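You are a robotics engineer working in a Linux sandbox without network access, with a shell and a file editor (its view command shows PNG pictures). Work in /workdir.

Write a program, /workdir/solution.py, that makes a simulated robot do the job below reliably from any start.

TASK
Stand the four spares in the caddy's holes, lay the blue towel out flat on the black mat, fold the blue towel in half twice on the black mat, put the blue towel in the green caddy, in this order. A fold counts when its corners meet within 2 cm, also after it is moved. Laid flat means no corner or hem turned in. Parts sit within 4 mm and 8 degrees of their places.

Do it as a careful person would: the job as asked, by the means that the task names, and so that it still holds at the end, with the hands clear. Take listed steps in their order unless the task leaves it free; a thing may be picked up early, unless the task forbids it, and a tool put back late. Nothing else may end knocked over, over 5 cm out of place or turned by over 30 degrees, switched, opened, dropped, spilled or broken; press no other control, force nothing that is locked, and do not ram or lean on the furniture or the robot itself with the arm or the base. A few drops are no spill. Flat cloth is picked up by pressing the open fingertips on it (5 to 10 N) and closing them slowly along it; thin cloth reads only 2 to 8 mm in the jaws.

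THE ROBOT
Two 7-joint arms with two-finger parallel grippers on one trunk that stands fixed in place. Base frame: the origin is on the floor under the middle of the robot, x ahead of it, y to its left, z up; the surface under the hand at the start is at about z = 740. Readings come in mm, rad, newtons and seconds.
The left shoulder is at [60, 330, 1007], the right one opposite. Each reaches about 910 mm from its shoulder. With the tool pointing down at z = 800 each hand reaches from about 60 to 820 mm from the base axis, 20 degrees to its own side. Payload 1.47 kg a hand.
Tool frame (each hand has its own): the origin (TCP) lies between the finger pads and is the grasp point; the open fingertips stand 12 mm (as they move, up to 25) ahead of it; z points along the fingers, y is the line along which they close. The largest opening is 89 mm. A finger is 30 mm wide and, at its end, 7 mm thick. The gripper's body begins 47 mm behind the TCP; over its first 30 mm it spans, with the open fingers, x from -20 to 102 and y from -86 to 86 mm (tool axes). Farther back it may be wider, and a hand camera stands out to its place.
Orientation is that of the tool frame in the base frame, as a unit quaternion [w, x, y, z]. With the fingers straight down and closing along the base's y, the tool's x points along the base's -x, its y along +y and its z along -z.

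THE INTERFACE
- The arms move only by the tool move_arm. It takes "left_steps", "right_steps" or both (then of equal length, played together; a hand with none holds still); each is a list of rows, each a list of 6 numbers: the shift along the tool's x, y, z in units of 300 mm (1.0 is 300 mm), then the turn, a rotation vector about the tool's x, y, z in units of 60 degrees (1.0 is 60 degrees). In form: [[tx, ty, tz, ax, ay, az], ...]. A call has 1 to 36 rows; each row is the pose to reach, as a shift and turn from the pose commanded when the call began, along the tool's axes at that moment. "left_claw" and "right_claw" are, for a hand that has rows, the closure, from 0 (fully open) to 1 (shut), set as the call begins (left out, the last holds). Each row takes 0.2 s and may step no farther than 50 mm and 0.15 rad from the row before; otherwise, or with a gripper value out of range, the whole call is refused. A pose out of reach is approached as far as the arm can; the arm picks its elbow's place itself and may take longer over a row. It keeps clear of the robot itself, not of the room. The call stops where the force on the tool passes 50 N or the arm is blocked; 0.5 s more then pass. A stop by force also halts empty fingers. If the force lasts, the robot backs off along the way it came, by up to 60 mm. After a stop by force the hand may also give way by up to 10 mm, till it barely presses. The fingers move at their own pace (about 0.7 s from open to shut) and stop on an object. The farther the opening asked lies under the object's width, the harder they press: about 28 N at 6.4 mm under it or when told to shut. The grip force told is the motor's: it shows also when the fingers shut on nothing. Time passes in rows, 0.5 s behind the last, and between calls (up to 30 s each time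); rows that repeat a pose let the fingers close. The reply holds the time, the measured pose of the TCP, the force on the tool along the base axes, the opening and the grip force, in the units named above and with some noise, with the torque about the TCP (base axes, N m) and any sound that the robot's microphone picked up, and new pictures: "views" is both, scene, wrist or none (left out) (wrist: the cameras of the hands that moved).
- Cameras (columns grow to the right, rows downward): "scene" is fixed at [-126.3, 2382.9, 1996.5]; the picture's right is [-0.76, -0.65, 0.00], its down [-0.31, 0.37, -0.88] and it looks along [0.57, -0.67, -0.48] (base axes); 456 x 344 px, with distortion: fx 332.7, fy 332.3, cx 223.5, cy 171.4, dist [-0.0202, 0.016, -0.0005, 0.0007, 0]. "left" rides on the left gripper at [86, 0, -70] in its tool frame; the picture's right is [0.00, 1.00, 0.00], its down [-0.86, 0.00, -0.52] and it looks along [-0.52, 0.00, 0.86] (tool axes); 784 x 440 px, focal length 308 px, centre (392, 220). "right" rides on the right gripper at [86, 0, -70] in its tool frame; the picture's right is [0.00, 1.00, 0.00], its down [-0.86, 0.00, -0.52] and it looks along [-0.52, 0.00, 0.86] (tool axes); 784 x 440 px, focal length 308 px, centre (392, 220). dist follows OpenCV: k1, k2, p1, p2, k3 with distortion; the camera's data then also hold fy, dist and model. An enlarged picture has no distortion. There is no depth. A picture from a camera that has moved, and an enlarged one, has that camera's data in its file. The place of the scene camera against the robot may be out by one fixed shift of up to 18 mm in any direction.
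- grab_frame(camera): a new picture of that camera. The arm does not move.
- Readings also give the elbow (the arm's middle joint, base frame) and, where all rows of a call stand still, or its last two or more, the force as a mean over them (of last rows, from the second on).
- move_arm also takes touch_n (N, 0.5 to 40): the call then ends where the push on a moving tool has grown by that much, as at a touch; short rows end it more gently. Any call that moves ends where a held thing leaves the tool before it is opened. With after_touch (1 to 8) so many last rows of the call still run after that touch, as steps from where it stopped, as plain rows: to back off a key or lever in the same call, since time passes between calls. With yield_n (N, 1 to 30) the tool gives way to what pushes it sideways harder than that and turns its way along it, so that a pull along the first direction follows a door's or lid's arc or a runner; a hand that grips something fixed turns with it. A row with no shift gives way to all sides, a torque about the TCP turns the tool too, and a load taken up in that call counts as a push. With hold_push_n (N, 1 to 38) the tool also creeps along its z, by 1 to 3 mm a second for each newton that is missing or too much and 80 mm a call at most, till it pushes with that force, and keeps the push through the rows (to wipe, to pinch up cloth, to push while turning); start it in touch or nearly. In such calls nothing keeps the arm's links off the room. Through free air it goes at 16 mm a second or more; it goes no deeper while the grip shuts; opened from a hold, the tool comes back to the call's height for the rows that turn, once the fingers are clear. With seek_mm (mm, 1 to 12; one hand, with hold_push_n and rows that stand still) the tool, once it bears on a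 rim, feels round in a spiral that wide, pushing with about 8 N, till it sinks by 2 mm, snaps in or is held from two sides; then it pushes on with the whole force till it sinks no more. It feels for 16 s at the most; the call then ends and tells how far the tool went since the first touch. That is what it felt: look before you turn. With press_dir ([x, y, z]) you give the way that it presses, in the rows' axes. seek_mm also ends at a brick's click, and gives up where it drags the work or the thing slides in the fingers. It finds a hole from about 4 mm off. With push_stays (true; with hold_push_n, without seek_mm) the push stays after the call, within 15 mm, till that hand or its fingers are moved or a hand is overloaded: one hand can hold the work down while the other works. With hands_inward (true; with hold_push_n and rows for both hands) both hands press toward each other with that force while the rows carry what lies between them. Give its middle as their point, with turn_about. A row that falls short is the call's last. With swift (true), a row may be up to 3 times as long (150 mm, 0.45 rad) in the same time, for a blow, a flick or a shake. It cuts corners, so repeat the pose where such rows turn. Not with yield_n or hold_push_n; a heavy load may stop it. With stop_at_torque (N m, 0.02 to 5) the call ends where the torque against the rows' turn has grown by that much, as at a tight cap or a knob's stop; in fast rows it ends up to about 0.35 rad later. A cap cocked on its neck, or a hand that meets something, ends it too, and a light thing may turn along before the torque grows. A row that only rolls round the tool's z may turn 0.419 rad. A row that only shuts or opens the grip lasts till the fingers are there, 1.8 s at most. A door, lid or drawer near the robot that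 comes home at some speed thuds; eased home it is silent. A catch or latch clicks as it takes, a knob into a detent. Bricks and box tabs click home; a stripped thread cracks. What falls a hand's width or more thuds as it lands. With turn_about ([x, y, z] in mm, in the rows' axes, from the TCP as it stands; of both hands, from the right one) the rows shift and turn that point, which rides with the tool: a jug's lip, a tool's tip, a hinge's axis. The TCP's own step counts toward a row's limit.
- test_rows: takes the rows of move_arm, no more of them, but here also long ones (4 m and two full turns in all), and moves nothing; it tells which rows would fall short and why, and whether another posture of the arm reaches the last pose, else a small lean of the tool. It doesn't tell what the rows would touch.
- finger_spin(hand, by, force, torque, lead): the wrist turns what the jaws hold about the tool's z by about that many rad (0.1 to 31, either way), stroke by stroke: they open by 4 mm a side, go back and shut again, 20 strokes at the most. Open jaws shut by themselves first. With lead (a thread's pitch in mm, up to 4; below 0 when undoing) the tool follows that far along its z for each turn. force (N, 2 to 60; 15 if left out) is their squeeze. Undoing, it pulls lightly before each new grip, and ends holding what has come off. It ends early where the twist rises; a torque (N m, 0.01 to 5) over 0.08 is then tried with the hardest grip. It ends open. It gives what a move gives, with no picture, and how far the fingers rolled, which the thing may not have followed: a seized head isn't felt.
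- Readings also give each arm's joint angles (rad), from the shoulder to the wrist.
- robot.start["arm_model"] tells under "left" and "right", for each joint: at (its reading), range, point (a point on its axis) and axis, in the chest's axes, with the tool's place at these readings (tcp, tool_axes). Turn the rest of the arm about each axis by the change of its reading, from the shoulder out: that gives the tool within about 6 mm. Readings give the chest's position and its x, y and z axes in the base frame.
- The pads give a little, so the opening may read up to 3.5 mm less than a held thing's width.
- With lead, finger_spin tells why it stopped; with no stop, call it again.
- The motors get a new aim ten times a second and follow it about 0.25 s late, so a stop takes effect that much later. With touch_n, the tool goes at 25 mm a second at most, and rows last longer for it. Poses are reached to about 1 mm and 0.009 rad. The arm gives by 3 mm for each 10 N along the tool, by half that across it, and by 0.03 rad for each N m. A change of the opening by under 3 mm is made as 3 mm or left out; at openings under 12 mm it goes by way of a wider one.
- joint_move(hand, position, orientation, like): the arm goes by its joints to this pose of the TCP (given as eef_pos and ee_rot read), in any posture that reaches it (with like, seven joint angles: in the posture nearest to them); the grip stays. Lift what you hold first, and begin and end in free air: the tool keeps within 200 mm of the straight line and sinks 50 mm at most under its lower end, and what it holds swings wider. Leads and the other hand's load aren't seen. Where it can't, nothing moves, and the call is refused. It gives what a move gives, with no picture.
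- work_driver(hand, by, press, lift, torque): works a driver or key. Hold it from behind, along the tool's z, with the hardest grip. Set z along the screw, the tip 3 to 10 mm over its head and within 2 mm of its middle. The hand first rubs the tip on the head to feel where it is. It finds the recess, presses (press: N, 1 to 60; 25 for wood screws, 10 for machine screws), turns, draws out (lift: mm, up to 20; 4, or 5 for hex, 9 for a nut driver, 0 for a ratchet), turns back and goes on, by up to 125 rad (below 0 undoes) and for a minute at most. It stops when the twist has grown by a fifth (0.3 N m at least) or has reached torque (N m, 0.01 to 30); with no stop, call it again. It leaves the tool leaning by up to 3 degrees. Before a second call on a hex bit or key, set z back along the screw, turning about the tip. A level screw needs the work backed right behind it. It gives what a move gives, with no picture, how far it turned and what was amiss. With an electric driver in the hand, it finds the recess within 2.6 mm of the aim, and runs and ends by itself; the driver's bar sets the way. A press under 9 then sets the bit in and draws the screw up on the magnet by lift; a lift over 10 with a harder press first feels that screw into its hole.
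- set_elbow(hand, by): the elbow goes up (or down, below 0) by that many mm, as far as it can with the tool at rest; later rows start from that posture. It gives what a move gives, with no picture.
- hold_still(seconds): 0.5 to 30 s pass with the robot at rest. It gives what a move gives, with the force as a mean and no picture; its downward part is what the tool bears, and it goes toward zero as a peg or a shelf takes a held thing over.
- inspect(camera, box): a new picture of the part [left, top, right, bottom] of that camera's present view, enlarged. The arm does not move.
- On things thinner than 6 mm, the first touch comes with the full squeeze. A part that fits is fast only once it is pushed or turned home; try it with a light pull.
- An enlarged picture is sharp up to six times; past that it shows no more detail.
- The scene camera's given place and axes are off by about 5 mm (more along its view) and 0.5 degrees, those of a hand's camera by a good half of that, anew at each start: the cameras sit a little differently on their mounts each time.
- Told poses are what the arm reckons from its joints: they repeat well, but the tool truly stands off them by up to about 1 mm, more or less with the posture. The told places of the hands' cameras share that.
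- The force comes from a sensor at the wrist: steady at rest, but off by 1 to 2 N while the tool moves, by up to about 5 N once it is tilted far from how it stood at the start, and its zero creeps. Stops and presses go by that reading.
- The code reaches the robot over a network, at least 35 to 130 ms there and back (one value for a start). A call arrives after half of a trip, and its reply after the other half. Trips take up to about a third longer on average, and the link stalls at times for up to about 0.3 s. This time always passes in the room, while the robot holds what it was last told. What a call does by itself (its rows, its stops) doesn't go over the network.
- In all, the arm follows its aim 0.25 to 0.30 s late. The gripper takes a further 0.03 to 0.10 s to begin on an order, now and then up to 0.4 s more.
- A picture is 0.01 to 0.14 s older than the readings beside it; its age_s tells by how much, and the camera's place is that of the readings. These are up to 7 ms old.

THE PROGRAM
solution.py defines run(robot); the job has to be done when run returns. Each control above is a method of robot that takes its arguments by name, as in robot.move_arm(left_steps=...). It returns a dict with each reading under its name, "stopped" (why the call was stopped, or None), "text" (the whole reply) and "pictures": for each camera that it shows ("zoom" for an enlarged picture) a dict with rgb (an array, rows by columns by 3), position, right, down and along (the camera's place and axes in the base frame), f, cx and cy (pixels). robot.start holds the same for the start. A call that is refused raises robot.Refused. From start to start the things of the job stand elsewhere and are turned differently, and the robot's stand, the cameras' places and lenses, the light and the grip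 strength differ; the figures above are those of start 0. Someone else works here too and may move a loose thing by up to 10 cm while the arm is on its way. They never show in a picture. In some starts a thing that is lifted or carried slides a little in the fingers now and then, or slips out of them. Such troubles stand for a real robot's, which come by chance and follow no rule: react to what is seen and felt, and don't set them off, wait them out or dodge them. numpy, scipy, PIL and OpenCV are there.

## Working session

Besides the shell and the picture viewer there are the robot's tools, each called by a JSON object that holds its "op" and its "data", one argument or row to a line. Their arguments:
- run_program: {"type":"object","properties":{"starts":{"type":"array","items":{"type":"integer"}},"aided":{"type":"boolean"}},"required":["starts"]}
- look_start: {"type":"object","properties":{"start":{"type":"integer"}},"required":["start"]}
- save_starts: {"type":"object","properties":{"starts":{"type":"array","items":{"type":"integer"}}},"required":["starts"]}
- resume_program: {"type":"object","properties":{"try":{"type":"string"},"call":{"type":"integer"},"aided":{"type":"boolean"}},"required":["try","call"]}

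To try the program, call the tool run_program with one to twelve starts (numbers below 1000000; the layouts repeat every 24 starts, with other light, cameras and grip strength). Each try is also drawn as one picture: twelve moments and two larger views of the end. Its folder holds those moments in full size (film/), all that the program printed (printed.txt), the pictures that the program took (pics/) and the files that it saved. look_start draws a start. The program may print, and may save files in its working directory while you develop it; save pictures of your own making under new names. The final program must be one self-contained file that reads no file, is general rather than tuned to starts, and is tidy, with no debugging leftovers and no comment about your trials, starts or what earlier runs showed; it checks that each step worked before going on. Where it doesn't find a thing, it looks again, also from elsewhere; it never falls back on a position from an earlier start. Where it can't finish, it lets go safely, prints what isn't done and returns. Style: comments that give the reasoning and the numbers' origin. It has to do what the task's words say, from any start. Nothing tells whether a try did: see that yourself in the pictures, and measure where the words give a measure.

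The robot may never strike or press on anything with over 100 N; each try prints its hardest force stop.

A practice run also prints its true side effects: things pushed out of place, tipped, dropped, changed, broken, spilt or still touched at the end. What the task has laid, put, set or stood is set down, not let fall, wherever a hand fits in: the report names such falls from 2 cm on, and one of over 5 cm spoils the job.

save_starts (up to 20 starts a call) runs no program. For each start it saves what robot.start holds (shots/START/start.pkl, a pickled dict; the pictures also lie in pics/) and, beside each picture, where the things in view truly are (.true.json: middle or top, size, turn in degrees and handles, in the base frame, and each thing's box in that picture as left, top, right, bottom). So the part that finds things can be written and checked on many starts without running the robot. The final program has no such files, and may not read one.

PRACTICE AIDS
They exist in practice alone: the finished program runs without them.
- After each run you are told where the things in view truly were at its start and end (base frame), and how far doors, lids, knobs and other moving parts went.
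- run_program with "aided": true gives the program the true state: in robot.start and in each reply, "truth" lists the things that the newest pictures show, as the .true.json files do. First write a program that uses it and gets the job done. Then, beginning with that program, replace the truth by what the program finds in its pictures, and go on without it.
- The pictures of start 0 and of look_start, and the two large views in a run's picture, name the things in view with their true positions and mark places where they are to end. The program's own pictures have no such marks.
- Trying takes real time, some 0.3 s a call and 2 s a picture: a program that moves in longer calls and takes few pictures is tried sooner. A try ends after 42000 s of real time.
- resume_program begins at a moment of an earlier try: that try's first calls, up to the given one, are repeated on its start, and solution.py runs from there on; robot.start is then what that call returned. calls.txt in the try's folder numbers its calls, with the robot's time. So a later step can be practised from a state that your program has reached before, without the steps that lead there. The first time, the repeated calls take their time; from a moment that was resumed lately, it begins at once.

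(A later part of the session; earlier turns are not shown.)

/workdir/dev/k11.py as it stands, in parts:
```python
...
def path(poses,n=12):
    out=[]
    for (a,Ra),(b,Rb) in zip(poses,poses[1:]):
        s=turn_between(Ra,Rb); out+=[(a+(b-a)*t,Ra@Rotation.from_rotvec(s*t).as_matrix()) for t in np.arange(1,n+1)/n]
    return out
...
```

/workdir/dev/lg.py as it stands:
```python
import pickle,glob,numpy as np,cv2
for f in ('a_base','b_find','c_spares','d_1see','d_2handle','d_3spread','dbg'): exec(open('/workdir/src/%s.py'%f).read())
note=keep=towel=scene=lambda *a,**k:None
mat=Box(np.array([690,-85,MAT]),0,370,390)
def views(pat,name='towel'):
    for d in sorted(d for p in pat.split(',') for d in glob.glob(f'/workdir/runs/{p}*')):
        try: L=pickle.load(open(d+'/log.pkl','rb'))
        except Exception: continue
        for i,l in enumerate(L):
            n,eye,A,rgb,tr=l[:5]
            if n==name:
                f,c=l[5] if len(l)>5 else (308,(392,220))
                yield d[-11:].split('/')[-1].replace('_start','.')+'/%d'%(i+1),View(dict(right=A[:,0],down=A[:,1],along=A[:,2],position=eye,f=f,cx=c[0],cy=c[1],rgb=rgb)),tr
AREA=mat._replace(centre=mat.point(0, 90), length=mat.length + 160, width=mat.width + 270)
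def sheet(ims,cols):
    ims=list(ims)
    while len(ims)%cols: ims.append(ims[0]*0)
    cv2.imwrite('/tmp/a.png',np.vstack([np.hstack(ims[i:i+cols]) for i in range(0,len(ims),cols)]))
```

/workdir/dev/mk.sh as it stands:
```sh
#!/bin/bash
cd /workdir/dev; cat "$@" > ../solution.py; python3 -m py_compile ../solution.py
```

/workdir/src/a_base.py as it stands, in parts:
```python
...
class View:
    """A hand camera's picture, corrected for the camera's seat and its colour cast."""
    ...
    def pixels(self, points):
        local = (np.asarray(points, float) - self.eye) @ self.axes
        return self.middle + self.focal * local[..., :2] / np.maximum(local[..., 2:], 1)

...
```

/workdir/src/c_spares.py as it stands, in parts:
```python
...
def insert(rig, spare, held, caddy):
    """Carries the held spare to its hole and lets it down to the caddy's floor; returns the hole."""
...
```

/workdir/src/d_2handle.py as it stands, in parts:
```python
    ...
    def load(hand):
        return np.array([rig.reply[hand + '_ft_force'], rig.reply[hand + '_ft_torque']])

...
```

```bash
cd /workdir && cat dev/sh.py dev/lib2.py dev/p8.py dev/seq.py src/mk.sh src/res.sh src/final.sh src/none.py src/x10.py; tail -20 src/states.txt
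```

```text
import sys
from viz import *
run=sys.argv[1]
d=[x for x in glob.glob(f'/workdir/runs/{run}*')]
cols=int(sys.argv[2]) if len(sys.argv)>2 else 3
scale=float(sys.argv[3]) if len(sys.argv)>3 else 0.65
lo=int(sys.argv[4]) if len(sys.argv)>4 else 1
hi=int(sys.argv[5]) if len(sys.argv)>5 else 9999
ps=[p for p in sorted(glob.glob(d[0]+'/pics/*.png')) if 'scene' not in p and 'zoom' not in p and lo<=int(os.path.basename(p).split('_')[0])<=hi]
print(len(ps),[os.path.basename(p) for p in ps])
sheet(ps,'/tmp/a.png',cols,scale)

OTHER={'left':'right','right':'left'}
def rays(c,uv):
    uv=np.asarray(uv,float)
    r=np.array(c['along'])+((uv[...,0]-c['cx'])/c['f'])[...,None]*np.array(c['right'])+((uv[...,1]-c['cy'])/c['f'])[...,None]*np.array(c['down'])
    return r/np.linalg.norm(r,axis=-1,keepdims=True)
def meet(lines):
    A=np.zeros((3,3)); y=np.zeros(3)
    for o,r in lines:
        M=np.eye(3)-np.outer(r,r); A+=M; y+=M@o
    p=np.linalg.solve(A,y)
    return p,max(np.linalg.norm(np.cross(p-o,r)) for o,r in lines)
def lowest_ray(c,H,d,name=''):
    o=np.array(c['position']); m=cv2.morphologyEx(blue(c['rgb']).astype(np.uint8),cv2.MORPH_OPEN,np.ones((2,2)))
    v,u=np.nonzero(m); r=rays(c,np.c_[u,v]+.5); P=o+r*(((H-o)@d)/(r@d))[:,None]
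    ok=(np.abs((P-H)@np.cross(UP,d))<130)&(r@d>0.2)
    m[v[~ok],u[~ok]]=0
    n,lab,st,_=cv2.connectedComponentsWithStats(m); k=1+st[1:,4].argmax()
    sel=lab[v,u]==k; z=np.where(sel,P[:,2],9e9); low=z<z.min()+2
    im=c['rgb'][:,:,::-1].copy(); cv2.circle(im,(int(u[low].mean()),int(v[low].mean())),5,(0,0,255),1)
    _n[0]+=1; cv2.putText(im,'%d %s'%(_n[0],name),(10,20),0,0.6,(0,255,0)); cv2.imwrite('top%02d.png'%_n[0],im)
    return (o,unit(r[low].mean(0))),P[low].mean(0)
def eye(c,R): return np.array(c,float)-R@np.array([86,0,-70.]),R
def take_lowest(b,h):
    g=OTHER[h]; H=b.pos(g)+15*b.rot(g)[:,2]; th=bearing(h,H); d=rz(th)[:,0]; R=ori(th,85); side=-SIDE[h]*rz(th)[:,1]
    c=b.go(**{h:eye(H-250*d-[0,0,170],R)},claws={h:0},views='wrist')['pictures'][h]
    l1,t=lowest_ray(c,H,d,'v1'); print('  t1',t)
    t=l1[0]+(t-l1[0])*0.75
    p=t-190*d+55*side+[0,0,50]; R=ori(bearing(h,p),88)
    c=b.go(**{h:eye(p,R)},views='wrist')['pictures'][h]
    l2,t2=lowest_ray(c,H,d,'v2'); R=ori(th,95)
    t,e=meet([l1,l2]); print('  t2',t2,t,'%.1f'%e)
    c=b.go(**{h:(t-75*d+[0,0,10],R)},views='wrist')['pictures'][h]
    l3,t3=lowest_ray(c,H,d,'v3'); t,e=meet([l2,l3]); print('  t3',t,'%.1f'%e,meet([l1,l2,l3])); b.towel()
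    c=b.go(**{h:(t+[0,0,10],R)},step=25,views='wrist')['pictures'][h]; lowest_ray(c,H,d,'in')
    c=b.grip(h,1,n=1,views='wrist')['pictures'][h]; lowest_ray(c,H,d,'shut')
    return H[2]-t[2]
def shake(b,hs,n=3,amp=110):
    b.play({h:[(b.pos(h)+[0,0,dz],b.rot(h)) for dz in [-amp,-amp,0,0]*n] for h in hs},swift=True)
def stretch(b,far,f=2.0):
    u=unit(b.pos('left')-b.pos('right')); D=np.linalg.norm(b.pos('left')-b.pos('right')); k=(far-D)/2
    b.go(left=(b.pos('left')+k*u,None),right=(b.pos('right')-k*u,None),step=5,touch_n=f)
    D=np.linalg.norm(b.pos('left')-b.pos('right')); print('  span %.0f'%D,b.opening('left'),b.opening('right')); return D
def pinch2(b,h,xy,R,o=40,push=6,zt=743,views='none',steps=1):
    low=tip(o)*-R[2,2]+15*abs(R[2,0])
    c=np.array([*xy,zt],float); p=c-tip(o)*R[:,2]; p[2]=zt+low
    b.go(**{h:[(p+[0,0,45],R),(p+[0,0,8],R)]},claws={h:claw(o)},views=views)
    t=b.last['clock']
    for k in range(0,steps+1):
        r=b.play({h:[(b.pos(h),b.rot(h))]*2},{h:claw(o*(1-k/steps))},hold_push_n=push,views=views if k==steps else 'none')
        print('   k%d o %.1f f %.1f z %.1f F %s t %.1f'%(k,b.opening(h),r[h+'_grip_force'],b.pos(h)[2]-tip(max(b.opening(h),0)),b.force(h),r['clock']-t))
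    return p
def close(b,h,xy,name='',w=60):
    c=b.last.get('pictures',{}).get(h) or b.cam[h]
    u,v=proj(c,[*xy,750]); z=b.zoom(h,[max(0,u-w*1.29),max(0,v-w),min(784,u+w*1.29),min(440,v+w)]); o=z['rgb'][:,:,::-1].copy()
    _n[0]+=1; cv2.putText(o,'%d %s'%(_n[0],name),(10,20),0,0.6,(0,255,0)); cv2.imwrite('top%02d.png'%_n[0],o)
def keep(c,name=''):
    o=c['rgb'][:,:,::-1].copy(); _n[0]+=1; cv2.putText(o,'%d %s'%(_n[0],name),(10,20),0,0.6,(0,255,0)); cv2.imwrite('top%02d.png'%_n[0],o)
def at(xy,R,o=0,z=743):
    """TCP place that puts the fingertips' lowest edge at height z over xy"""
    t=tip(o); e=R@np.array([-15*np.sign(R[2,0]) if abs(R[2,0])>0.05 else 0,0,t])
    return np.array([xy[0],xy[1],z],float)-e
def look(b,h,xy,name):
    c=b.go(**{h:eye([xy[0]-50,xy[1],880],ori(bearing(h,xy),45))},claws={h:0},views='wrist')['pictures'][h]; keep(c,name); b.towel()
def pinchN(b,spots,o=44,push=9,zt=743):
    P={h:at(xy,R,o,zt) for h,(xy,R) in spots.items()}
    b.go(**{h:[(P[h]+[0,0,60],spots[h][1]),(P[h]+[0,0,8],spots[h][1])] for h in spots},claws={h:claw(o) for h in spots})
    for oo in (o,0):
        r=b.play({h:[(b.pos(h),b.rot(h))]*2 for h in spots},{h:claw(oo) for h in spots},hold_push_n=push,views='wrist' if oo==0 else 'none')
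        print('  t=%.1f'%r['clock'],[(h,b.opening(h),b.pos(h).round(1).tolist(),b.force(h).tolist()) for h in spots],r['stopped'])
    return r
def edge_pinch(b,h,xy,inward,R,depth=38,gap=5,push=6,zt=743,steps=4):
    u=np.array([*inward,0.]); o=depth+gap; inner=np.array([*xy,0.])+u*depth
    p=at(inner-u*o/2,R,o,zt)
    b.go(**{h:[(p+[0,0,60],R),(p+[0,0,7],R)]},claws={h:claw(o)})
    b.go(**{h:(p-[0,0,6],R)},step=5,touch_n=3)
    os=np.r_[np.linspace(o,14,steps)[1:],0]
    for oo in os:
        q=inner-u*max(oo,4)/2; q[2]=b.pos(h)[2]
        r=b.play({h:[(q,R)]},{h:claw(oo)},hold_push_n=push,views='wrist')
        print('  t=%.1f'%r['clock'],b.opening(h),b.pos(h).round(1).tolist(),b.force(h).tolist(),r['stopped']); keep(r['pictures'][h],'o%.0f'%oo)
    return r
def zoomkeep(b,h,name,box=(292,150,492,330)):
    keep(b.zoom(h,box),name)
def scrape(b,h,xy,inward,R0,sched,gap=6,push=5,zt=743):
    """sched: (opening, how far the outer pad is inside the edge, lean)"""
    u=np.array([*inward,0.]); e=np.array([*xy,zt],float); ax=np.cross(u,UP)
    def pose(o,d,lean):
        R=rotv(ax*np.radians(lean))@R0; y=R[:,1]*np.sign(R[:,1]@u)
        return e+u*d+[0,0,7*np.sin(np.radians(max(lean,0)))]+y*o/2-R[:,2]*tip(o),R
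    o,d,lean=sched[0]; p,R=pose(o,d,lean); print(R[:,2])
    b.go(**{h:[(p+[0,0,60],R),(p+[0,0,7],R)]},claws={h:claw(o)})
    b.go(**{h:(p-[0,0,6],R)},step=5,touch_n=3)
    r=b.play({h:[(b.pos(h),R)]*2},hold_push_n=push); print(b.pos(h)-p,b.force(h))
    for o,d,lean in sched[1:]:
        q,R=pose(max(o,4),d,lean)
        r=b.play({h:[(q,R)]},{h:claw(o)},hold_push_n=push)
        print('  t=%.1f'%r['clock'],b.opening(h),b.pos(h)-q,b.force(h).tolist(),r['stopped']); zoomkeep(b,h,'o%.0f'%o); b.towel()
    return r
from pc import *
D=list(closeups(sys.argv[1],sys.argv[2]))
for a,b in zip(D,D[1:]):
    if not (a[0].endswith('85') and b[0].endswith('24')) or a[3] is None: continue
    t=locate_tips([a[1],b[1]],a[2]); C=a[3]; P=[t.top]+t.others
    g=lambda P:max([distance(p,q) for p in P for q in P])
    print(a[0][:-3],'est %.0f true %.0f b%.0f'%(g(P),g(C),t.blunt),' '.join('%s%s'%(('T2','B2','T1','B1')[np.linalg.norm(C-p,axis=1).argmin()],(p-C[np.linalg.norm(C-p,axis=1).argmin()]).round().astype(int).tolist()) for p in P).replace(', ',','),flush=True)
import glob,re,sys
for d in sorted(glob.glob('../runs/%s*'%sys.argv[1])):
    out=[];line=''
    for l in open(d+'/notes.txt'):
        w=l.split()[2:]
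        if not w: continue
        if w[0]=='area': out.append(' %d'%float(w[1])); line='T'
        elif w[0]=='line': line=('W' if w[1]=='True' else 'h' if w[1]=='False' else 'p')+'%d'%float(w[2])
        elif w[0]=='pinch' and line: out.append(line); line=''
        elif w[0]=='lay': out.append('L')
        elif w[0]=='SETBACK' and out: out.append('!')
        elif w[0]=='GAP' and w[1] in('fold1','fold2','in'): out.append(' [%s %d/%d]'%(w[1],float(w[2]),float(w[3])))
    print(d.split('start')[-1],''.join(out))
#!/bin/bash
# usage: mk.sh entry.py  (dev build)
cd /workdir/src; cat a_base.py b_find.py c_spares.py $(ls d_*.py 2>/dev/null) dbg.py $1 > ../solution.py; python3 -m py_compile ../solution.py; python3 -m pyflakes ../solution.py 2>/dev/null
#!/bin/bash
# res.sh entry.py RUN:CALL ... : dev build for resuming (carries the calibrations over)
cd /workdir/src; python3 - "$@" <<'P'
import sys,re
S={}
for a in sys.argv[2:]:
    r,c=a.split(':')[:2]
    setup=eval(re.search(r'SETUP (.*)',open(f'../runs/{r}/notes.txt').read()).group(1))
    t=[l.split() for l in open(f'../runs/{r}/calls.txt')]; t=[float(l[1]) for l in t if l and l[0]==c][0]
    S[t]=(a,setup)
open('_entry.py','w').write('SETUPS = %r\n'%S+open(sys.argv[1]).read())
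P
./mk.sh _entry.py
#!/bin/bash
# the clean build
cd /workdir/src; cat a_base.py b_find.py c_spares.py d_*.py | grep -v '#DBG$' > ../solution.py; python3 -m py_compile ../solution.py
grep -nE 'DBG|TRUTH|\b(note|keep|state|gaps|towel|say|why)\(' ../solution.py | grep -vE '_towel\('
python3 - <<'P'
import ast,builtins,collections
src=open('/workdir/solution.py').read(); t=ast.parse(src)
loads=collections.Counter(n.id for n in ast.walk(t) if isinstance(n,ast.Name) and isinstance(n.ctx,ast.Load))+collections.Counter(n.attr for n in ast.walk(t) if isinstance(n,ast.Attribute))
glob=set()
for n in t.body:
    if isinstance(n,(ast.FunctionDef,ast.ClassDef)): glob.add(n.name)
    elif isinstance(n,(ast.Import,ast.ImportFrom)): glob|={(a.asname or a.name) for a in n.names}
    elif isinstance(n,ast.Assign): glob|={m.id for x in n.targets for m in ast.walk(x) if isinstance(m,ast.Name)}
print('unused',[g for g in glob if not loads[g]],[f.name for c in t.body if isinstance(c,ast.ClassDef) for f in c.body if isinstance(f,ast.FunctionDef) and not loads[f.name]])
for f in [n for n in t.body if isinstance(n,ast.FunctionDef)]+[f for c in t.body if isinstance(c,ast.ClassDef) for f in c.body if isinstance(f,ast.FunctionDef)]:
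    st={n.id for n in ast.walk(f) if isinstance(n,ast.Name) and isinstance(n.ctx,ast.Store)}|{a.arg for a in ast.walk(f) if isinstance(a,ast.arg)}|{n.name for n in ast.walk(f) if isinstance(n,(ast.FunctionDef,ast.ExceptHandler)) and n is not f}
    ld={n.id for n in ast.walk(f) if isinstance(n,ast.Name) and isinstance(n.ctx,ast.Load)}
    if st-ld-{'_','self',None}: print(f.name,'unused',st-ld-{'_',None})
    if ld-st-glob-set(dir(builtins)): print(f.name,'UNDEFINED',ld-st-glob-set(dir(builtins)))
L=src.split('\n'); print(len(L),'lines; long:',[(i+1,len(l)) for i,l in enumerate(L) if len(l)>130])
P

def run(robot):
    rig, bench = resumed_any(robot)
    try:
        look_closely(rig, np.array([645., -80]), 4)
        order = ORDER[DBG['name'].split(':')[0][-2:]]; DBG['order'] = order
        for up, off, shift in ARGS['plan']:
            c0 = ordered(); spot = c0[1] + [*off, 0]
            press_on(rig, spot, 3)
            push = dict(hold_push_n=3, press_dir=(rig.axes('right').T @ -UP).tolist())
            rig.play({'right': [rig.pose('right')] * 2}, **push); z = rig.position('right')[2] - touching(spot, rig.axes('right'), 0)[0][2]; f0 = rig.reply['right_ft_force'][2]
            p = rig.position('right') + up * UP
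            rig.move({'right': [(p, None), (p + [*shift, 0], None)]}, step=4, rest=2); f1 = rig.reply['right_ft_force'][2]; z1 = rig.position('right')[2] - touching(spot, rig.axes('right'), 0)[0][2]
            rig.move({'right': (rig.position('right') + 60 * UP, None)}, rest=2); f2 = rig.reply['right_ft_force'][2]
            rig.view('right')
            say(up, off, shift, 'z', z, z1, 'F', f0 - f2, f1 - f2, 'B1 T1 T2 B2', (ordered() - c0)[[3, 2, 0, 1], :2].astype(int).tolist())
    except Setback as e: say('SETBACK', e)
    finally: dbg_end()
ORDER = {'71': [1, 2, 0, 3], '68': [3, 0, 2, 1], '69': [3, 0, 2, 1], '72': [3, 0, 2, 1], '77': [2, 1, 3, 0], '82': [2, 1, 3, 0]}
100_start71:258 100_start68:359 108_start72:383 108_start77:379 108_start82:523
```

```bash
cd /workdir/dev && cat pc.py && cat > un.py <<'E'
"""Segments unaided runs by their pictures."""
import glob,json,os,sys,numpy as np,cv2
def pics(d):
    T={int(l.split()[0]):float(l.split()[1]) for l in open(d+'/calls.txt') if l.split() and l.split()[0].isdigit()}
    out=[]
    for p in glob.glob(d+'/pics/*.png'):
        n,k=os.path.basename(p)[:-4].split('_',1); n=int(n)
        if n<1: continue
        c=json.load(open(p[:-4]+'.json')); e=np.array(c['position'])
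        if 'zoom' in k: t='Z' if e[1]<-200 else ('h' if e[0]<600 else 'z')
        elif abs(e[2]-1173)<3 and abs(e[1]+60)<5: t='T'
        elif abs(e[2]-1173)<3 and abs(e[1]+200)<5: t='S'
        elif abs(e[2]-1043)<3: t='I' if e[1]<-380 else 'C'
        else: t='.'
        out.append((n,t,T.get(n,0),p,c))
    return sorted(out,key=lambda o:o[0])
def attempts(d):
    P=pics(d); A=[]; cur=[]
    P=P[[p[1] for p in P].index('T'):]
    for p in P:
        if p[1]=='T' and cur and cur[-1][1]!='T': A.append(cur); cur=[]
        cur.append(p)
    return A+[cur]
if __name__=='__main__':
    for d in sorted(glob.glob('../runs/%s*'%sys.argv[1])):
        print(d[-4:])
        for a in attempts(d):
            s=''.join(p[1] for p in a); nT=s.count('T')
            print('  #%4d t=%4d T*%-2d flat@%4d(%4d) %s  end t=%d'%(a[0][0],a[0][2],nT,a[nT-1][0],a[nT-1][2],s[nT:].replace('zz','z').replace('hh','h').replace('ZZ','Z'),a[-1][2]))
E
python un.py 124
```

```text
import sys,re
from lg import *
def closeups(pat,rx):
    for d in sorted((d for p in pat.split(',') for d in glob.glob(f'/workdir/runs/{p}*')),key=lambda d:(d.split('_')[0],int(d.split('start')[-1]))):
        try: L=pickle.load(open(d+'/log.pkl','rb'))
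        except Exception: continue
        order=None
        sts=[np.array(eval(m.group(1))) for m in re.finditer(r' ST flat N .* (\[\[.*\]\])',open(d+'/notes.txt').read())]
        for i,(n,eye,A,rgb,tr,(f,c)) in enumerate(L):
            C=np.array(tr['blue towel']['own_corners']) if 'blue towel' in tr else None
            if n=='towel' and C is not None: order=sorted(range(4), key=lambda k: (C[k, 0] > C[:, 0].mean(), -C[k, 1]))
            if re.search(rx,n) and 'frame' in tr:
                yield d.split('start')[-1]+'/%d %s'%(i+1,n),View(dict(right=A[:,0],down=A[:,1],along=A[:,2],position=eye,f=f,cx=c[0],cy=c[1],rgb=rgb)),Box(*tr['frame']),(C[order] if C is not None and order else None)
1000
  # 132 t= 201 T*12 flat@ 381( 699) CzhzhCCzzzSCCCI  end t=997
  # 556 t=1004 T*10 flat@ 745(1374) Czhz  end t=1451
  # 791 t=1466 T*14 flat@1044(1954) CzhzzhCCzzzSCI  end t=2193
  #1179 t=2200 T*11 flat@1367(2551) CzhzzhCCzzzzSCCCI  end t=2862
  #1555 t=2872 T*16 flat@1848(3443) CzhzhCCzzzSCCCI  end t=3711
  #2017 t=3719 T*15 flat@2285(4225) CzzhzzhCCzzSCCCI  end t=4528
  #2462 t=4539 T*11 flat@2679(4942) CzhzzhCCzSCIZZI  end t=5199
  #2828 t=5237 T*25 flat@3291(   0)   end t=0
1001
  # 116 t= 169 T*7  flat@ 253( 428) CzhzzhCCzzzz  end t=630
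  # 380 t= 661 T*10 flat@ 577(1033) CzhzzhCCzzzSCCCI  end t=1305
  # 753 t=1312 T*35 flat@1489(2785) CzhzhCCzzzSCCCI  end t=3065
  #1656 t=3072 T*9  flat@1818(3378) CzzhzhCCzSCIZ  end t=0
1002
  # 113 t= 169 T*13 flat@ 332( 610) CzhzhCCzzSCIZZI  end t=868
  # 487 t= 907 T*6  flat@ 588(1096) CzzhzzhCCzz  end t=1283
  # 695 t=1298 T*18 flat@1045(2012) CzhzzzhCCzzz  end t=2227
  #1162 t=2240 T*68 flat@2224(4388) CzhzzhCCzz  end t=4581
  #2326 t=4614 T*7  flat@2444(4817) CzhzhCCzSCCCI  end t=5091
  #2592 t=5099 T*26 flat@3110(6139) CzhzzhCCzzzz  end t=0
1003
  # 114 t= 174 T*24 flat@ 633(1165) CzhzzhC  end t=1275
  # 694 t=1282 T*24 flat@1153(2186) CzhzhCCzzSCIZ  end t=0
1004
  # 145 t= 216 T*8  flat@ 300( 522) CzhzzhCCz  end t=675
  # 397 t= 704 T*12 flat@ 609(1124) CzhzzhCCzzzSCCCI  end t=1410
  # 784 t=1415 T*27 flat@1327(2496) Czzhz  end t=2592
  #1381 t=2605 T*86 flat@3111(   0)   end t=0
1005
  # 112 t= 169 T*37 flat@ 917(1755) CzhzzhCCzSCCCIZZI  end t=2083
  #1108 t=2116 T*9  flat@1268(2406) CzhzzhzhCCz  end t=2622
  #1384 t=2648 T*5  flat@1459(2795) Czz  end t=2867
  #1499 t=2882 T*6  flat@1596(3048) CzhzzhCCzzzSCIZ  end t=0
1006
  # 113 t= 169 T*12 flat@ 367( 650) CzhzhCCzzSCIZ  end t=0
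1007
  # 122 t= 188 T*23 flat@ 621(1204) CzhzhCCzz  end t=1366
  # 719 t=1388 T*9  flat@ 882(1698) CzhzzhCCzzz  end t=1883
  # 987 t=1895 T*6  flat@1087(2074) CzhzzhCCzzSCIZZI  end t=2339
  #1248 t=2375 T*11 flat@1454(2759) CzzhzzhCCzzz  end t=2969
  #1577 t=2987 T*11 flat@1767(3338) CzzhzzhCCzzSCCCI  end t=3636
  #1945 t=3643 T*14 flat@2208(4147) CzhzhCCzSCIZZ  end t=0
1008
  # 133 t= 201 T*12 flat@ 390( 692) CzhzzhCCzzzSCIZ  end t=0
1009
  # 111 t= 168 T*9  flat@ 294( 526) CzhzzhCCzzzSCI  end t=761
  # 437 t= 770 T*11 flat@ 659(1188) CzhzzhCC  end t=1335
  # 740 t=1345 T*16 flat@1052(1949) CzzhzhCCzzSCI  end t=2180
  #1181 t=2187 T*8  flat@1330(2473) CzzhzhCCzz  end t=2638
  #1434 t=2667 T*12 flat@1663(3106) CzhzzhCCzzzSCIZ  end t=0
1010
  # 114 t= 169 T*8  flat@ 274( 476) CzhzzhCCzSCCCIZZI  end t=788
  # 472 t= 824 T*14 flat@ 697(1238) CzhzzhC  end t=1350
  # 774 t=1393 T*10 flat@ 961(1739) CzhzzzhCCzzzSCCCI  end t=2047
  #1149 t=2054 T*9  flat@1305(2333) CzzhzzhCCzzzSCCCI  end t=2633
  #1492 t=2641 T*33 flat@2088(3782) CzzhzzhzhCCzz  end t=3991
  #2208 t=4009 T*19 flat@2527(4595) CzhzzhCCzzzz  end t=4803
  #2649 t=4832 T*12 flat@2883(5265) CzzhzhCCzz  end t=5430
  #2976 t=5441 T*20 flat@3344(   0)   end t=0
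1011
  # 113 t= 166 T*9  flat@ 285( 507) Czz  end t=583
  # 328 t= 600 T*6  flat@ 435( 796) CzzhzzhCCzzzSCCCI  end t=1101
  # 626 t=1109 T*22 flat@1049(1926) CzzhzzhCCz  end t=2114
  #1150 t=2142 T*6  flat@1250(2311) CzhzzhCCz  end t=2482
  #1349 t=2509 T*7  flat@1472(2730) CzhzhCCzzzz  end t=2919
  #1583 t=2939 T*12 flat@1811(3358) Czzhz  end t=3456
  #1866 t=3468 T*32 flat@2389(4492) Czz  end t=4566
  #2432 t=4582 T*8  flat@2548(4783) CzzhzzhCCzzzSCCIZZ  end t=0
```

```bash
cd /workdir/dev && cat lg.py viz.py | head -60; cat > u1.py <<'E'
from un import *
import sys
sys.path.insert(0,'/workdir'); from solution import *
def load(p):
    c=dict(p[4]); c['rgb']=cv2.imread(p[3])[:,:,::-1]; return View(c)
def crop(v,centre,half,px,z=748):
    g=np.linspace(half,-half,px); P=np.stack([centre[0]+g[:,None]+0*g,centre[1]+g[None]+0*g[:,None],np.full((px,px),z)],-1)
    u=np.float32(v.pixels(P))-.5; return cv2.remap(np.uint8(v.rgb.clip(0,255))[:,:,::-1].copy(),u[...,0],u[...,1],cv2.INTER_CUBIC)
def tiles(L,cols,out='/tmp/a.png'):
    L=L+[L[0]*0]*(-len(L)%cols); cv2.imwrite(out,np.vstack([np.hstack(L[i:i+cols]) for i in range(0,len(L),cols)]))
def label(im,t): cv2.putText(im,t,(3,12),0,0.42,(0,255,255),1); return im
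if __name__=='__main__':
  L=[]
  for d in sorted(glob.glob('../runs/124*')):
    for a in attempts(d):
        s=''.join(p[1] for p in a)
        if 'SC' in s:
            i=s.index('SC')+1; n=len(s[i:])-len(s[i:].lstrip('C'))
            if (n>1)!=(sys.argv[1]=='bad'): continue
            for p in a[i:i+n]+[a[i]]*(3-n)*(n>1): L.append(label(crop(load(p),(645,-80),110,220),'%s #%d %s'%(d[-2:],p[0],s[i:].replace('ZZ','Z'))))
  tiles(L,9 if sys.argv[1]=='bad' else 7)
E
python u1.py bad; cp /tmp/a.png /tmp/b.png; python u1.py good
```

```text
import pickle,glob,numpy as np,cv2
for f in ('a_base','b_find','c_spares','d_1see','d_2handle','d_3spread','dbg'): exec(open('/workdir/src/%s.py'%f).read())
note=keep=towel=scene=lambda *a,**k:None
mat=Box(np.array([690,-85,MAT]),0,370,390)
def views(pat,name='towel'):
    for d in sorted(d for p in pat.split(',') for d in glob.glob(f'/workdir/runs/{p}*')):
        try: L=pickle.load(open(d+'/log.pkl','rb'))
        except Exception: continue
        for i,l in enumerate(L):
            n,eye,A,rgb,tr=l[:5]
            if n==name:
                f,c=l[5] if len(l)>5 else (308,(392,220))
                yield d[-11:].split('/')[-1].replace('_start','.')+'/%d'%(i+1),View(dict(right=A[:,0],down=A[:,1],along=A[:,2],position=eye,f=f,cx=c[0],cy=c[1],rgb=rgb)),tr
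AREA=mat._replace(centre=mat.point(0, 90), length=mat.length + 160, width=mat.width + 270)
def sheet(ims,cols):
    ims=list(ims)
    while len(ims)%cols: ims.append(ims[0]*0)
    cv2.imwrite('/tmp/a.png',np.vstack([np.hstack(ims[i:i+cols]) for i in range(0,len(ims),cols)]))
import cv2,numpy as np,json,glob,os
def load(p):
    d=json.load(open(p.replace('.png','.json')))
    d={k:(np.array(v,float) if isinstance(v,list) else v) for k,v in d.items()}
    d['rgb']=cv2.imread(p)[:,:,::-1].copy()
    return d
def proj(c,P):
    d=np.asarray(P,float)-c['position']; z=d@c['along']
    return np.stack([c['cx']+c['f']*(d@c['right'])/z, c['cy']+c['f']*(d@c['down'])/z],-1)
def ray(c,uv):
    uv=np.asarray(uv,float)
    return c['along']+((uv[...,0]-c['cx'])/c['f'])[...,None]*c['right']+((uv[...,1]-c['cy'])/c['f'])[...,None]*c['down']
def onz(c,uv,z):
    r=ray(c,uv); return c['position']+r*((z-c['position'][2])/r[...,2])[...,None]
def ortho(c,z,x0,x1,y0,y1,s=1.0,grid=50):
    # top = far x, left = +y
    xs=np.arange(x1,x0,-1/s); ys=np.arange(y1,y0,-1/s)
    X,Y=np.meshgrid(xs,ys,indexing='ij')
    uv=proj(c,np.stack([X,Y,np.full_like(X,z)],-1)).astype(np.float32)
    im=cv2.remap(c['rgb'],uv[...,0],uv[...,1],cv2.INTER_CUBIC)[:,:,::-1].copy()
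    if grid:
        for x in range(int(np.ceil(x0/grid)*grid),int(x1)+1,grid):
            r=int((x1-x)*s); cv2.line(im,(0,r),(8,r),(0,255,255)); cv2.putText(im,str(x),(10,r+4),0,0.4,(0,255,255))
            for y in range(int(np.ceil(y0/grid)*grid),int(y1)+1,grid):
                cv2.circle(im,(int((y1-y)*s),r),1,(0,0,255),-1)
        for y in range(int(np.ceil(y0/grid)*grid),int(y1)+1,grid):
            q=int((y1-y)*s); cv2.putText(im,str(y),(q-12,12),0,0.4,(0,255,255))
    return im
def sheet(paths,out,cols=3,scale=0.6,label=True):
    ims=[]
    for p in paths:
        im=cv2.imread(p) if isinstance(p,str) else p
        W,H=int(784*scale),int(440*scale)
        k=min(W/im.shape[1],H/im.shape[0]); im=cv2.resize(im,None,fx=k,fy=k,interpolation=cv2.INTER_AREA)
        o=np.zeros((H,W,3),np.uint8); o[:min(H,im.shape[0]),:min(W,im.shape[1])]=im[:H,:W]
        if label and isinstance(p,str): cv2.putText(o,os.path.basename(p)[:-4],(3,12),0,0.45,(0,255,255))
        ims.append(o)
    while len(ims)%cols: ims.append(np.zeros_like(ims[0]))
    cv2.imwrite(out,np.vstack([np.hstack(ims[i:i+cols]) for i in range(0,len(ims),cols)]))
```

View /tmp/b.png

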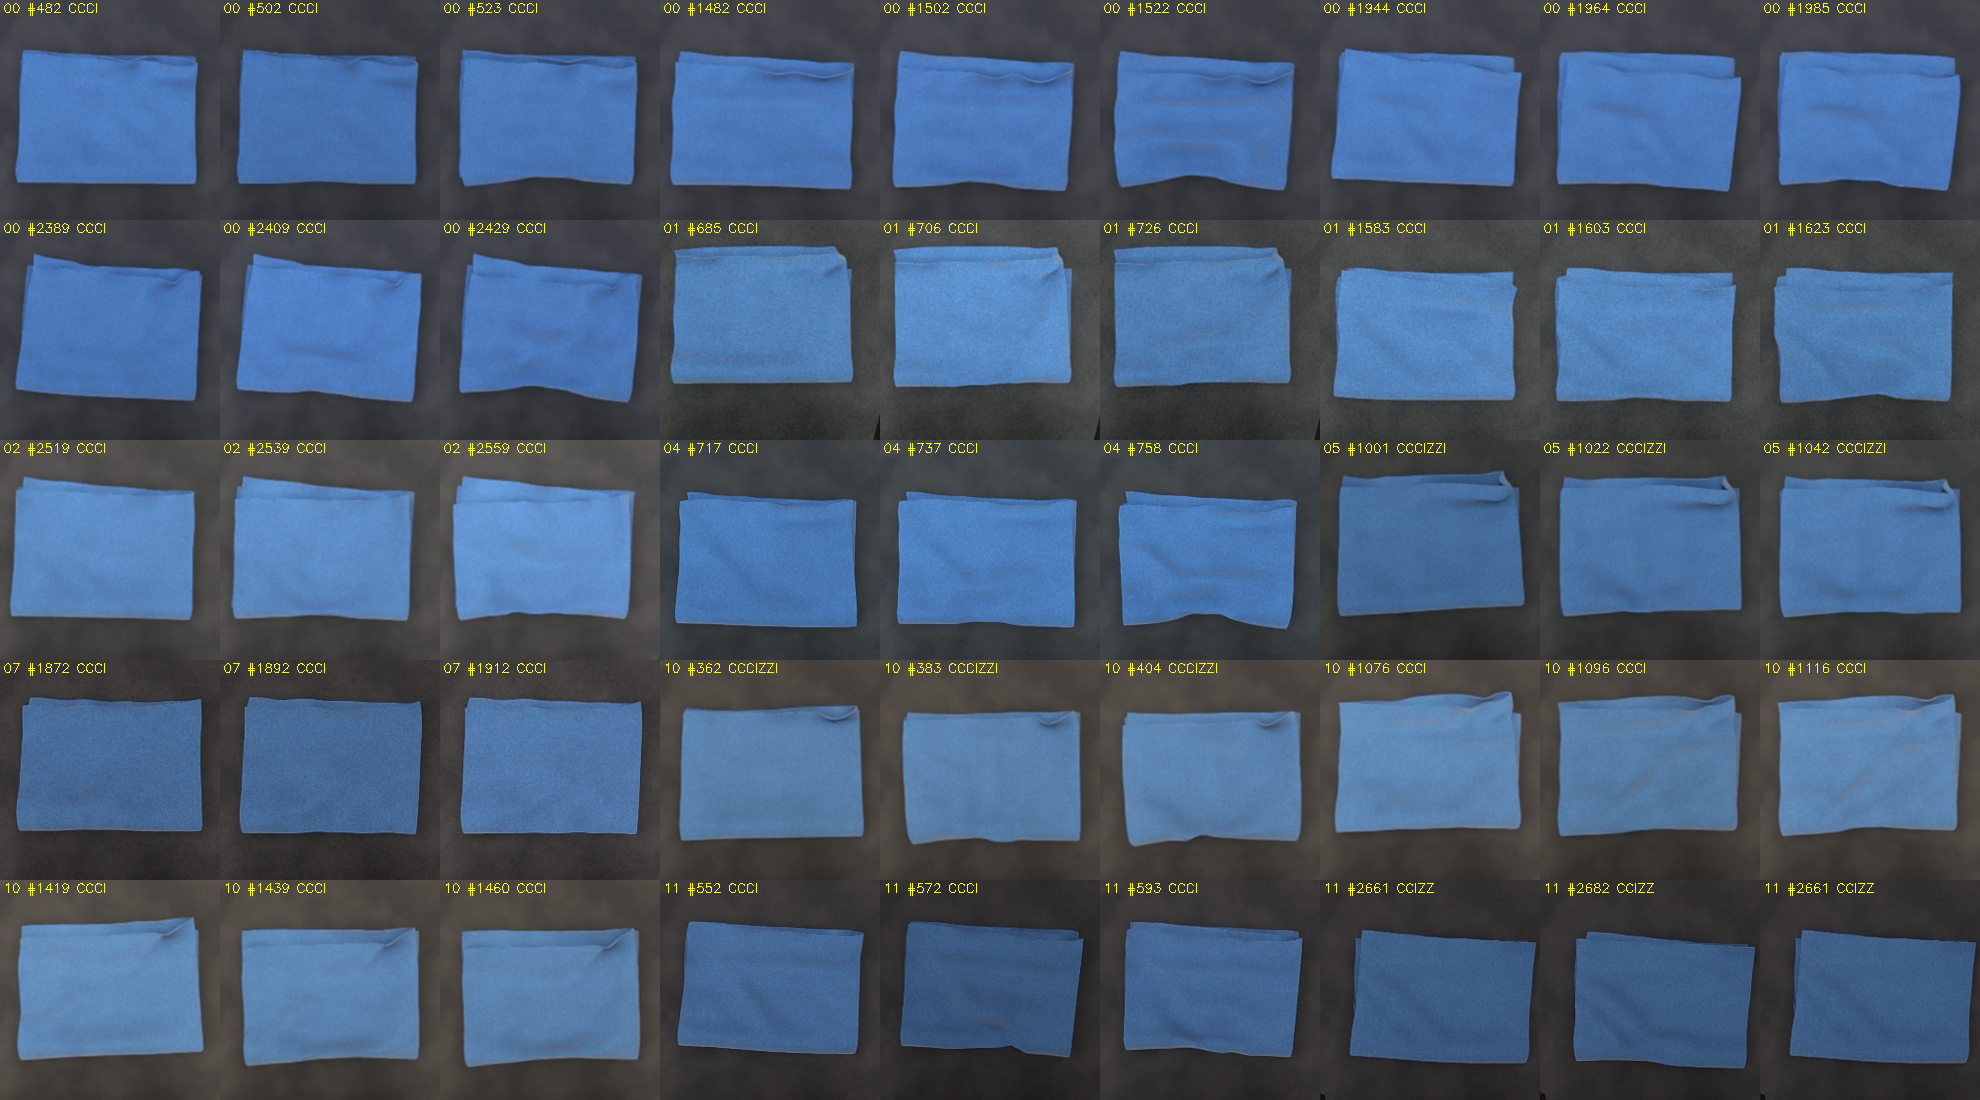

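View /tmp/a.png

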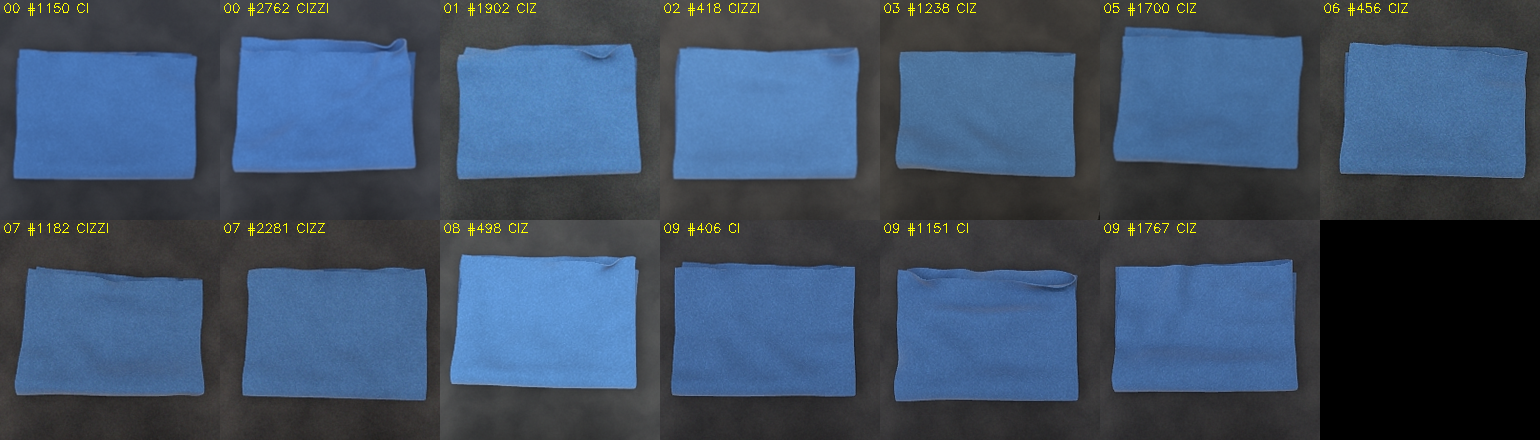

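```bash
cd /workdir && diff <(sed -n '/^def scrape/,/^def drag/p;/^def carry/,/^def look_into/p' runs/123_start84/solution.py) <(sed -n '/^def scrape/,/^def drag/p;/^def carry/,/^def look_into/p' solution.py); tail -30 runs/123_start84/solution.py; grep -n '#DBG$' src/d_*.py src/a_base.py | cut -c1-190
```

```text
36,37c36
<         state('scraped %d %.1f' % (bite, rig.opening('right'))); DBG.setdefault('op', []).append(rig.opening('right'))  #DBG
<         if rig.opening('right') > 2.3:
---
>         if rig.opening('right') > 3.2:                # four layers read 4 mm or more, the outer two alone up to 2.7
53d51
<     state('turned')  #DBG
56d53
<     state('on rim')  #DBG
59d55
<     state('laid')  #DBG
def gaps(tag):
    c = corners()
    if c is None: return
    pairs = ((0, 3), (1, 2)) if tag == 'fold1' else list(combinations(range(4), 2))
    g = max(distance(c[a], c[b]) for a, b in pairs); h = max(distance(c[a, :2], c[b, :2]) for a, b in pairs)
    note('GAP', tag, g, h, (c - c.mean(0)).astype(int).tolist()); DBG.setdefault('gaps', []).append('%s %d/%d' % (tag, g, h))
def why(rig):
    odd = [l for l in rig.reply['text'].split(chr(10)) if not l.startswith(('clock', 'left_', 'right_', 'chest', 'left joints', 'right joints', 'truth'))]
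    return [(rig.position(h), rig.joints(h).round(1).tolist()) for h in HANDS], odd

def ordered():
    """true corners NL NR FL FR (as they lay flat)"""
    c = corners()
    if 'order' not in DBG: DBG['order'] = sorted(range(4), key=lambda k: (c[k, 0] > c[:, 0].mean(), -c[k, 1]))
    return c[DBG['order']]
def state(tag):
    if corners() is None: return note('ST', tag)
    c = ordered(); note('ST', tag, 'N', (c[0] - c[1]).astype(int).tolist(), 'F', (c[2] - c[3]).astype(int).tolist(), c.astype(int).tolist())
def zoom_at(rig, hand, point, half, name):
    p, R = rig.pose(hand); l = np.radians(LOOK_DOWN)
    A = R @ np.array([[0, 1, 0], [-np.cos(l), 0, -np.sin(l)], [-np.sin(l), 0, np.cos(l)]]).T
    q = (point - p - R @ CAMERA) @ A; u = np.array([392, 220]) + 308 * q[:2] / q[2]; k = 308 * half / q[2]
    box = [int(max(0, u[0] - k)), int(max(0, u[1] - k)), int(min(784, u[0] + k)), int(min(440, u[1] + k))]
    if box[2] - box[0] < 8 or box[3] - box[1] < 8: return
    r = rig.robot.inspect(camera=hand, box=box); dbg_truth(r, 1); v = View(r['pictures']['zoom'], rig.shift[hand], rig.gains[hand]); keep(v, name); return v
def observer(rig, point):
    R = tool(-90, 66, 0)
    p, _ = looking(at_height(point, MAT + 165) + [0, 360, 0], R); note('obs', p)
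    rig.posture('left', (p + [0, 0, 100], tool(-70, 10, 0)))
    rig.move({'left': (p, R)}, WIDE, rest=1)
src/d_1see.py:154:    DBG['lines'] = lines  #DBG
src/d_2handle.py:64:            DBG.setdefault('lv', []).append('%s%.1f' % (hand[0], where))  #DBG
src/d_2handle.py:67:    note('level', PINCH, *DBG.pop('lv'), *[rig.axes(h)[2, 1] * 57.3 for h in poses], *[rig.position(h) for h in poses])  #DBG
src/d_2handle.py:70:    note('pinch', [rig.opening(hand) for hand in spots]); towel('pinched')  #DBG
src/d_2handle.py:127:    state('ironed')  #DBG
src/d_2handle.py:135:    state('pressed %s' % shift[:2])  #DBG
src/d_2handle.py:138:    state('slid')  #DBG
src/d_2handle.py:150:    note('turn out', rig.stopped); towel('stroked')  #DBG
src/d_2handle.py:184:    note('span', distance(*map(rig.position, HANDS)), [rig.opening(hand) for hand in HANDS])  #DBG
src/d_2handle.py:209:            keep(shape.view, 'towel', [c.point for c in shape.corners]); towel()  #DBG
src/d_2handle.py:248:    note('SETBACK', setback)  #DBG
src/d_2handle.py:254:            note('SETBACK2', another)  #DBG
src/d_3spread.py:76:    DBG['hems'] = hems  #DBG
src/d_3spread.py:81:        note('line', None if line.inward is None else line.whole, distance(line.start, line.end), extra)  #DBG
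src/d_3spread.py:96:    if DBG.get('scene'): scene('hung')  #DBG
src/d_3spread.py:102:    note('draw on')  #DBG
src/d_3spread.py:127:    note('lay flat')  #DBG
src/d_3spread.py:159:        note('ears', [(int(c.angle), int(c.gap)) for c in shape.corners])  #DBG
src/d_3spread.py:169:            note('area', shape.area * 100, TRUTH.get('blue towel', {}).get('lies_open', 0) * 100, [(int(c.angle), int(c.gap)) for c in shape.corners], 'real', time.time(
src/d_3spread.py:170:            DBG.setdefault('areas', []).append(int(shape.area * 100))  #DBG
src/d_3spread.py:184:                show_grips(shape, grips)  #DBG
src/d_4fold.py:27:            keep(shape.view, 'close'); towel(); note('box', Box.around(shape.outline)); gaps('fold%d' % (layers // 2))  #DBG
src/d_4fold.py:41:        keep(views[-1], DBG.get('stage', '') + ' %d' % beyond); DBG['log'][-1][4]['frame'] = tuple(frame)  #DBG
src/d_4fold.py:52:    state('tips %s %s' % (DBG.get('stage'), np.round([tips.top] + tips.others, 1).tolist())); note('blunt', tips.blunt)  #DBG
src/d_4fold.py:62:    state('hems %s' % hems.round(1).tolist())  #DBG
src/d_4fold.py:87:    towel('trailing')  #DBG
src/d_4fold.py:104:    DBG['stage'] = 'far'  #DBG
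src/d_4fold.py:121:        DBG['stage'] = 'near'  #DBG
src/d_4fold.py:123:        DBG['stage'] = 'far'  #DBG
src/d_4fold.py:167:    gaps('%s(%d)' % (DBG.get('stage'), gap))  #DBG
src/d_4fold.py:181:    gaps('%s(%d)' % (DBG.get('stage'), gap))  #DBG
src/d_4fold.py:222:        note('scooped', gap, rig.stopped)  #DBG
src/d_4fold.py:226:            note('held', [rig.opening(hand) for hand in HANDS], why(rig), rig.reply['right_elbow']); towel()  #DBG
src/d_4fold.py:251:    note('ends', ends, starts, half)  #DBG
src/d_4fold.py:256:        towel('landed')  #DBG
src/d_4fold.py:269:    note('shadows', shape.shadows() * 1000)  #DBG
src/d_4fold.py:284:        state('scraped %d %.1f' % (bite, rig.opening('right'))); DBG.setdefault('op', []).append(rig.opening('right'))  #DBG
src/d_4fold.py:301:    state('turned')  #DBG
src/d_4fold.py:304:    state('on rim')  #DBG
src/d_4fold.py:307:    state('laid')  #DBG
src/d_4fold.py:317:    if shape: keep(shape.view, 'in'); towel(); note('box', Box.around(shape.outline, 90)); gaps('in')  #DBG
src/d_4fold.py:349:    DBG['stage'] = 'pile'  #DBG
src/d_4fold.py:363:            DBG.pop('order', 0); state('flat')  #DBG
src/d_4fold.py:370:            note('floor', floor); DBG['stage'] = 'caddy'  #DBG
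src/d_4fold.py:372:            gaps('end(%d)' % gap)  #DBG
src/d_4fold.py:399:    finally: say(DBG.get('areas'), DBG.get('gaps')); dbg_end()  #DBG
src/a_base.py:289:        dbg_start(robot)  #DBG
src/a_base.py:332:        dbg_call(self, control)  #DBG
src/a_base.py:337:        dbg_truth(reply, 1)  #DBG
src/a_base.py:388:                    note('SHORT', hand, self.position(hand), self.joints(hand).round(2).tolist(), why(self))  #DBG
src/a_base.py:402:                note('swing', inward, now, self.position('right'), path[-1][0])  #DBG
src/a_base.py:428:            note('REFUSED', hand, pose[0], like)  #DBG
src/a_base.py:432:        if np.abs(like - self.joints(hand)).max() > 0.12: note('POSTURE', hand, pose[0], like.round(2).tolist(), self.joints(hand).round(2).tolist(), self.reply[hand + '_el
```

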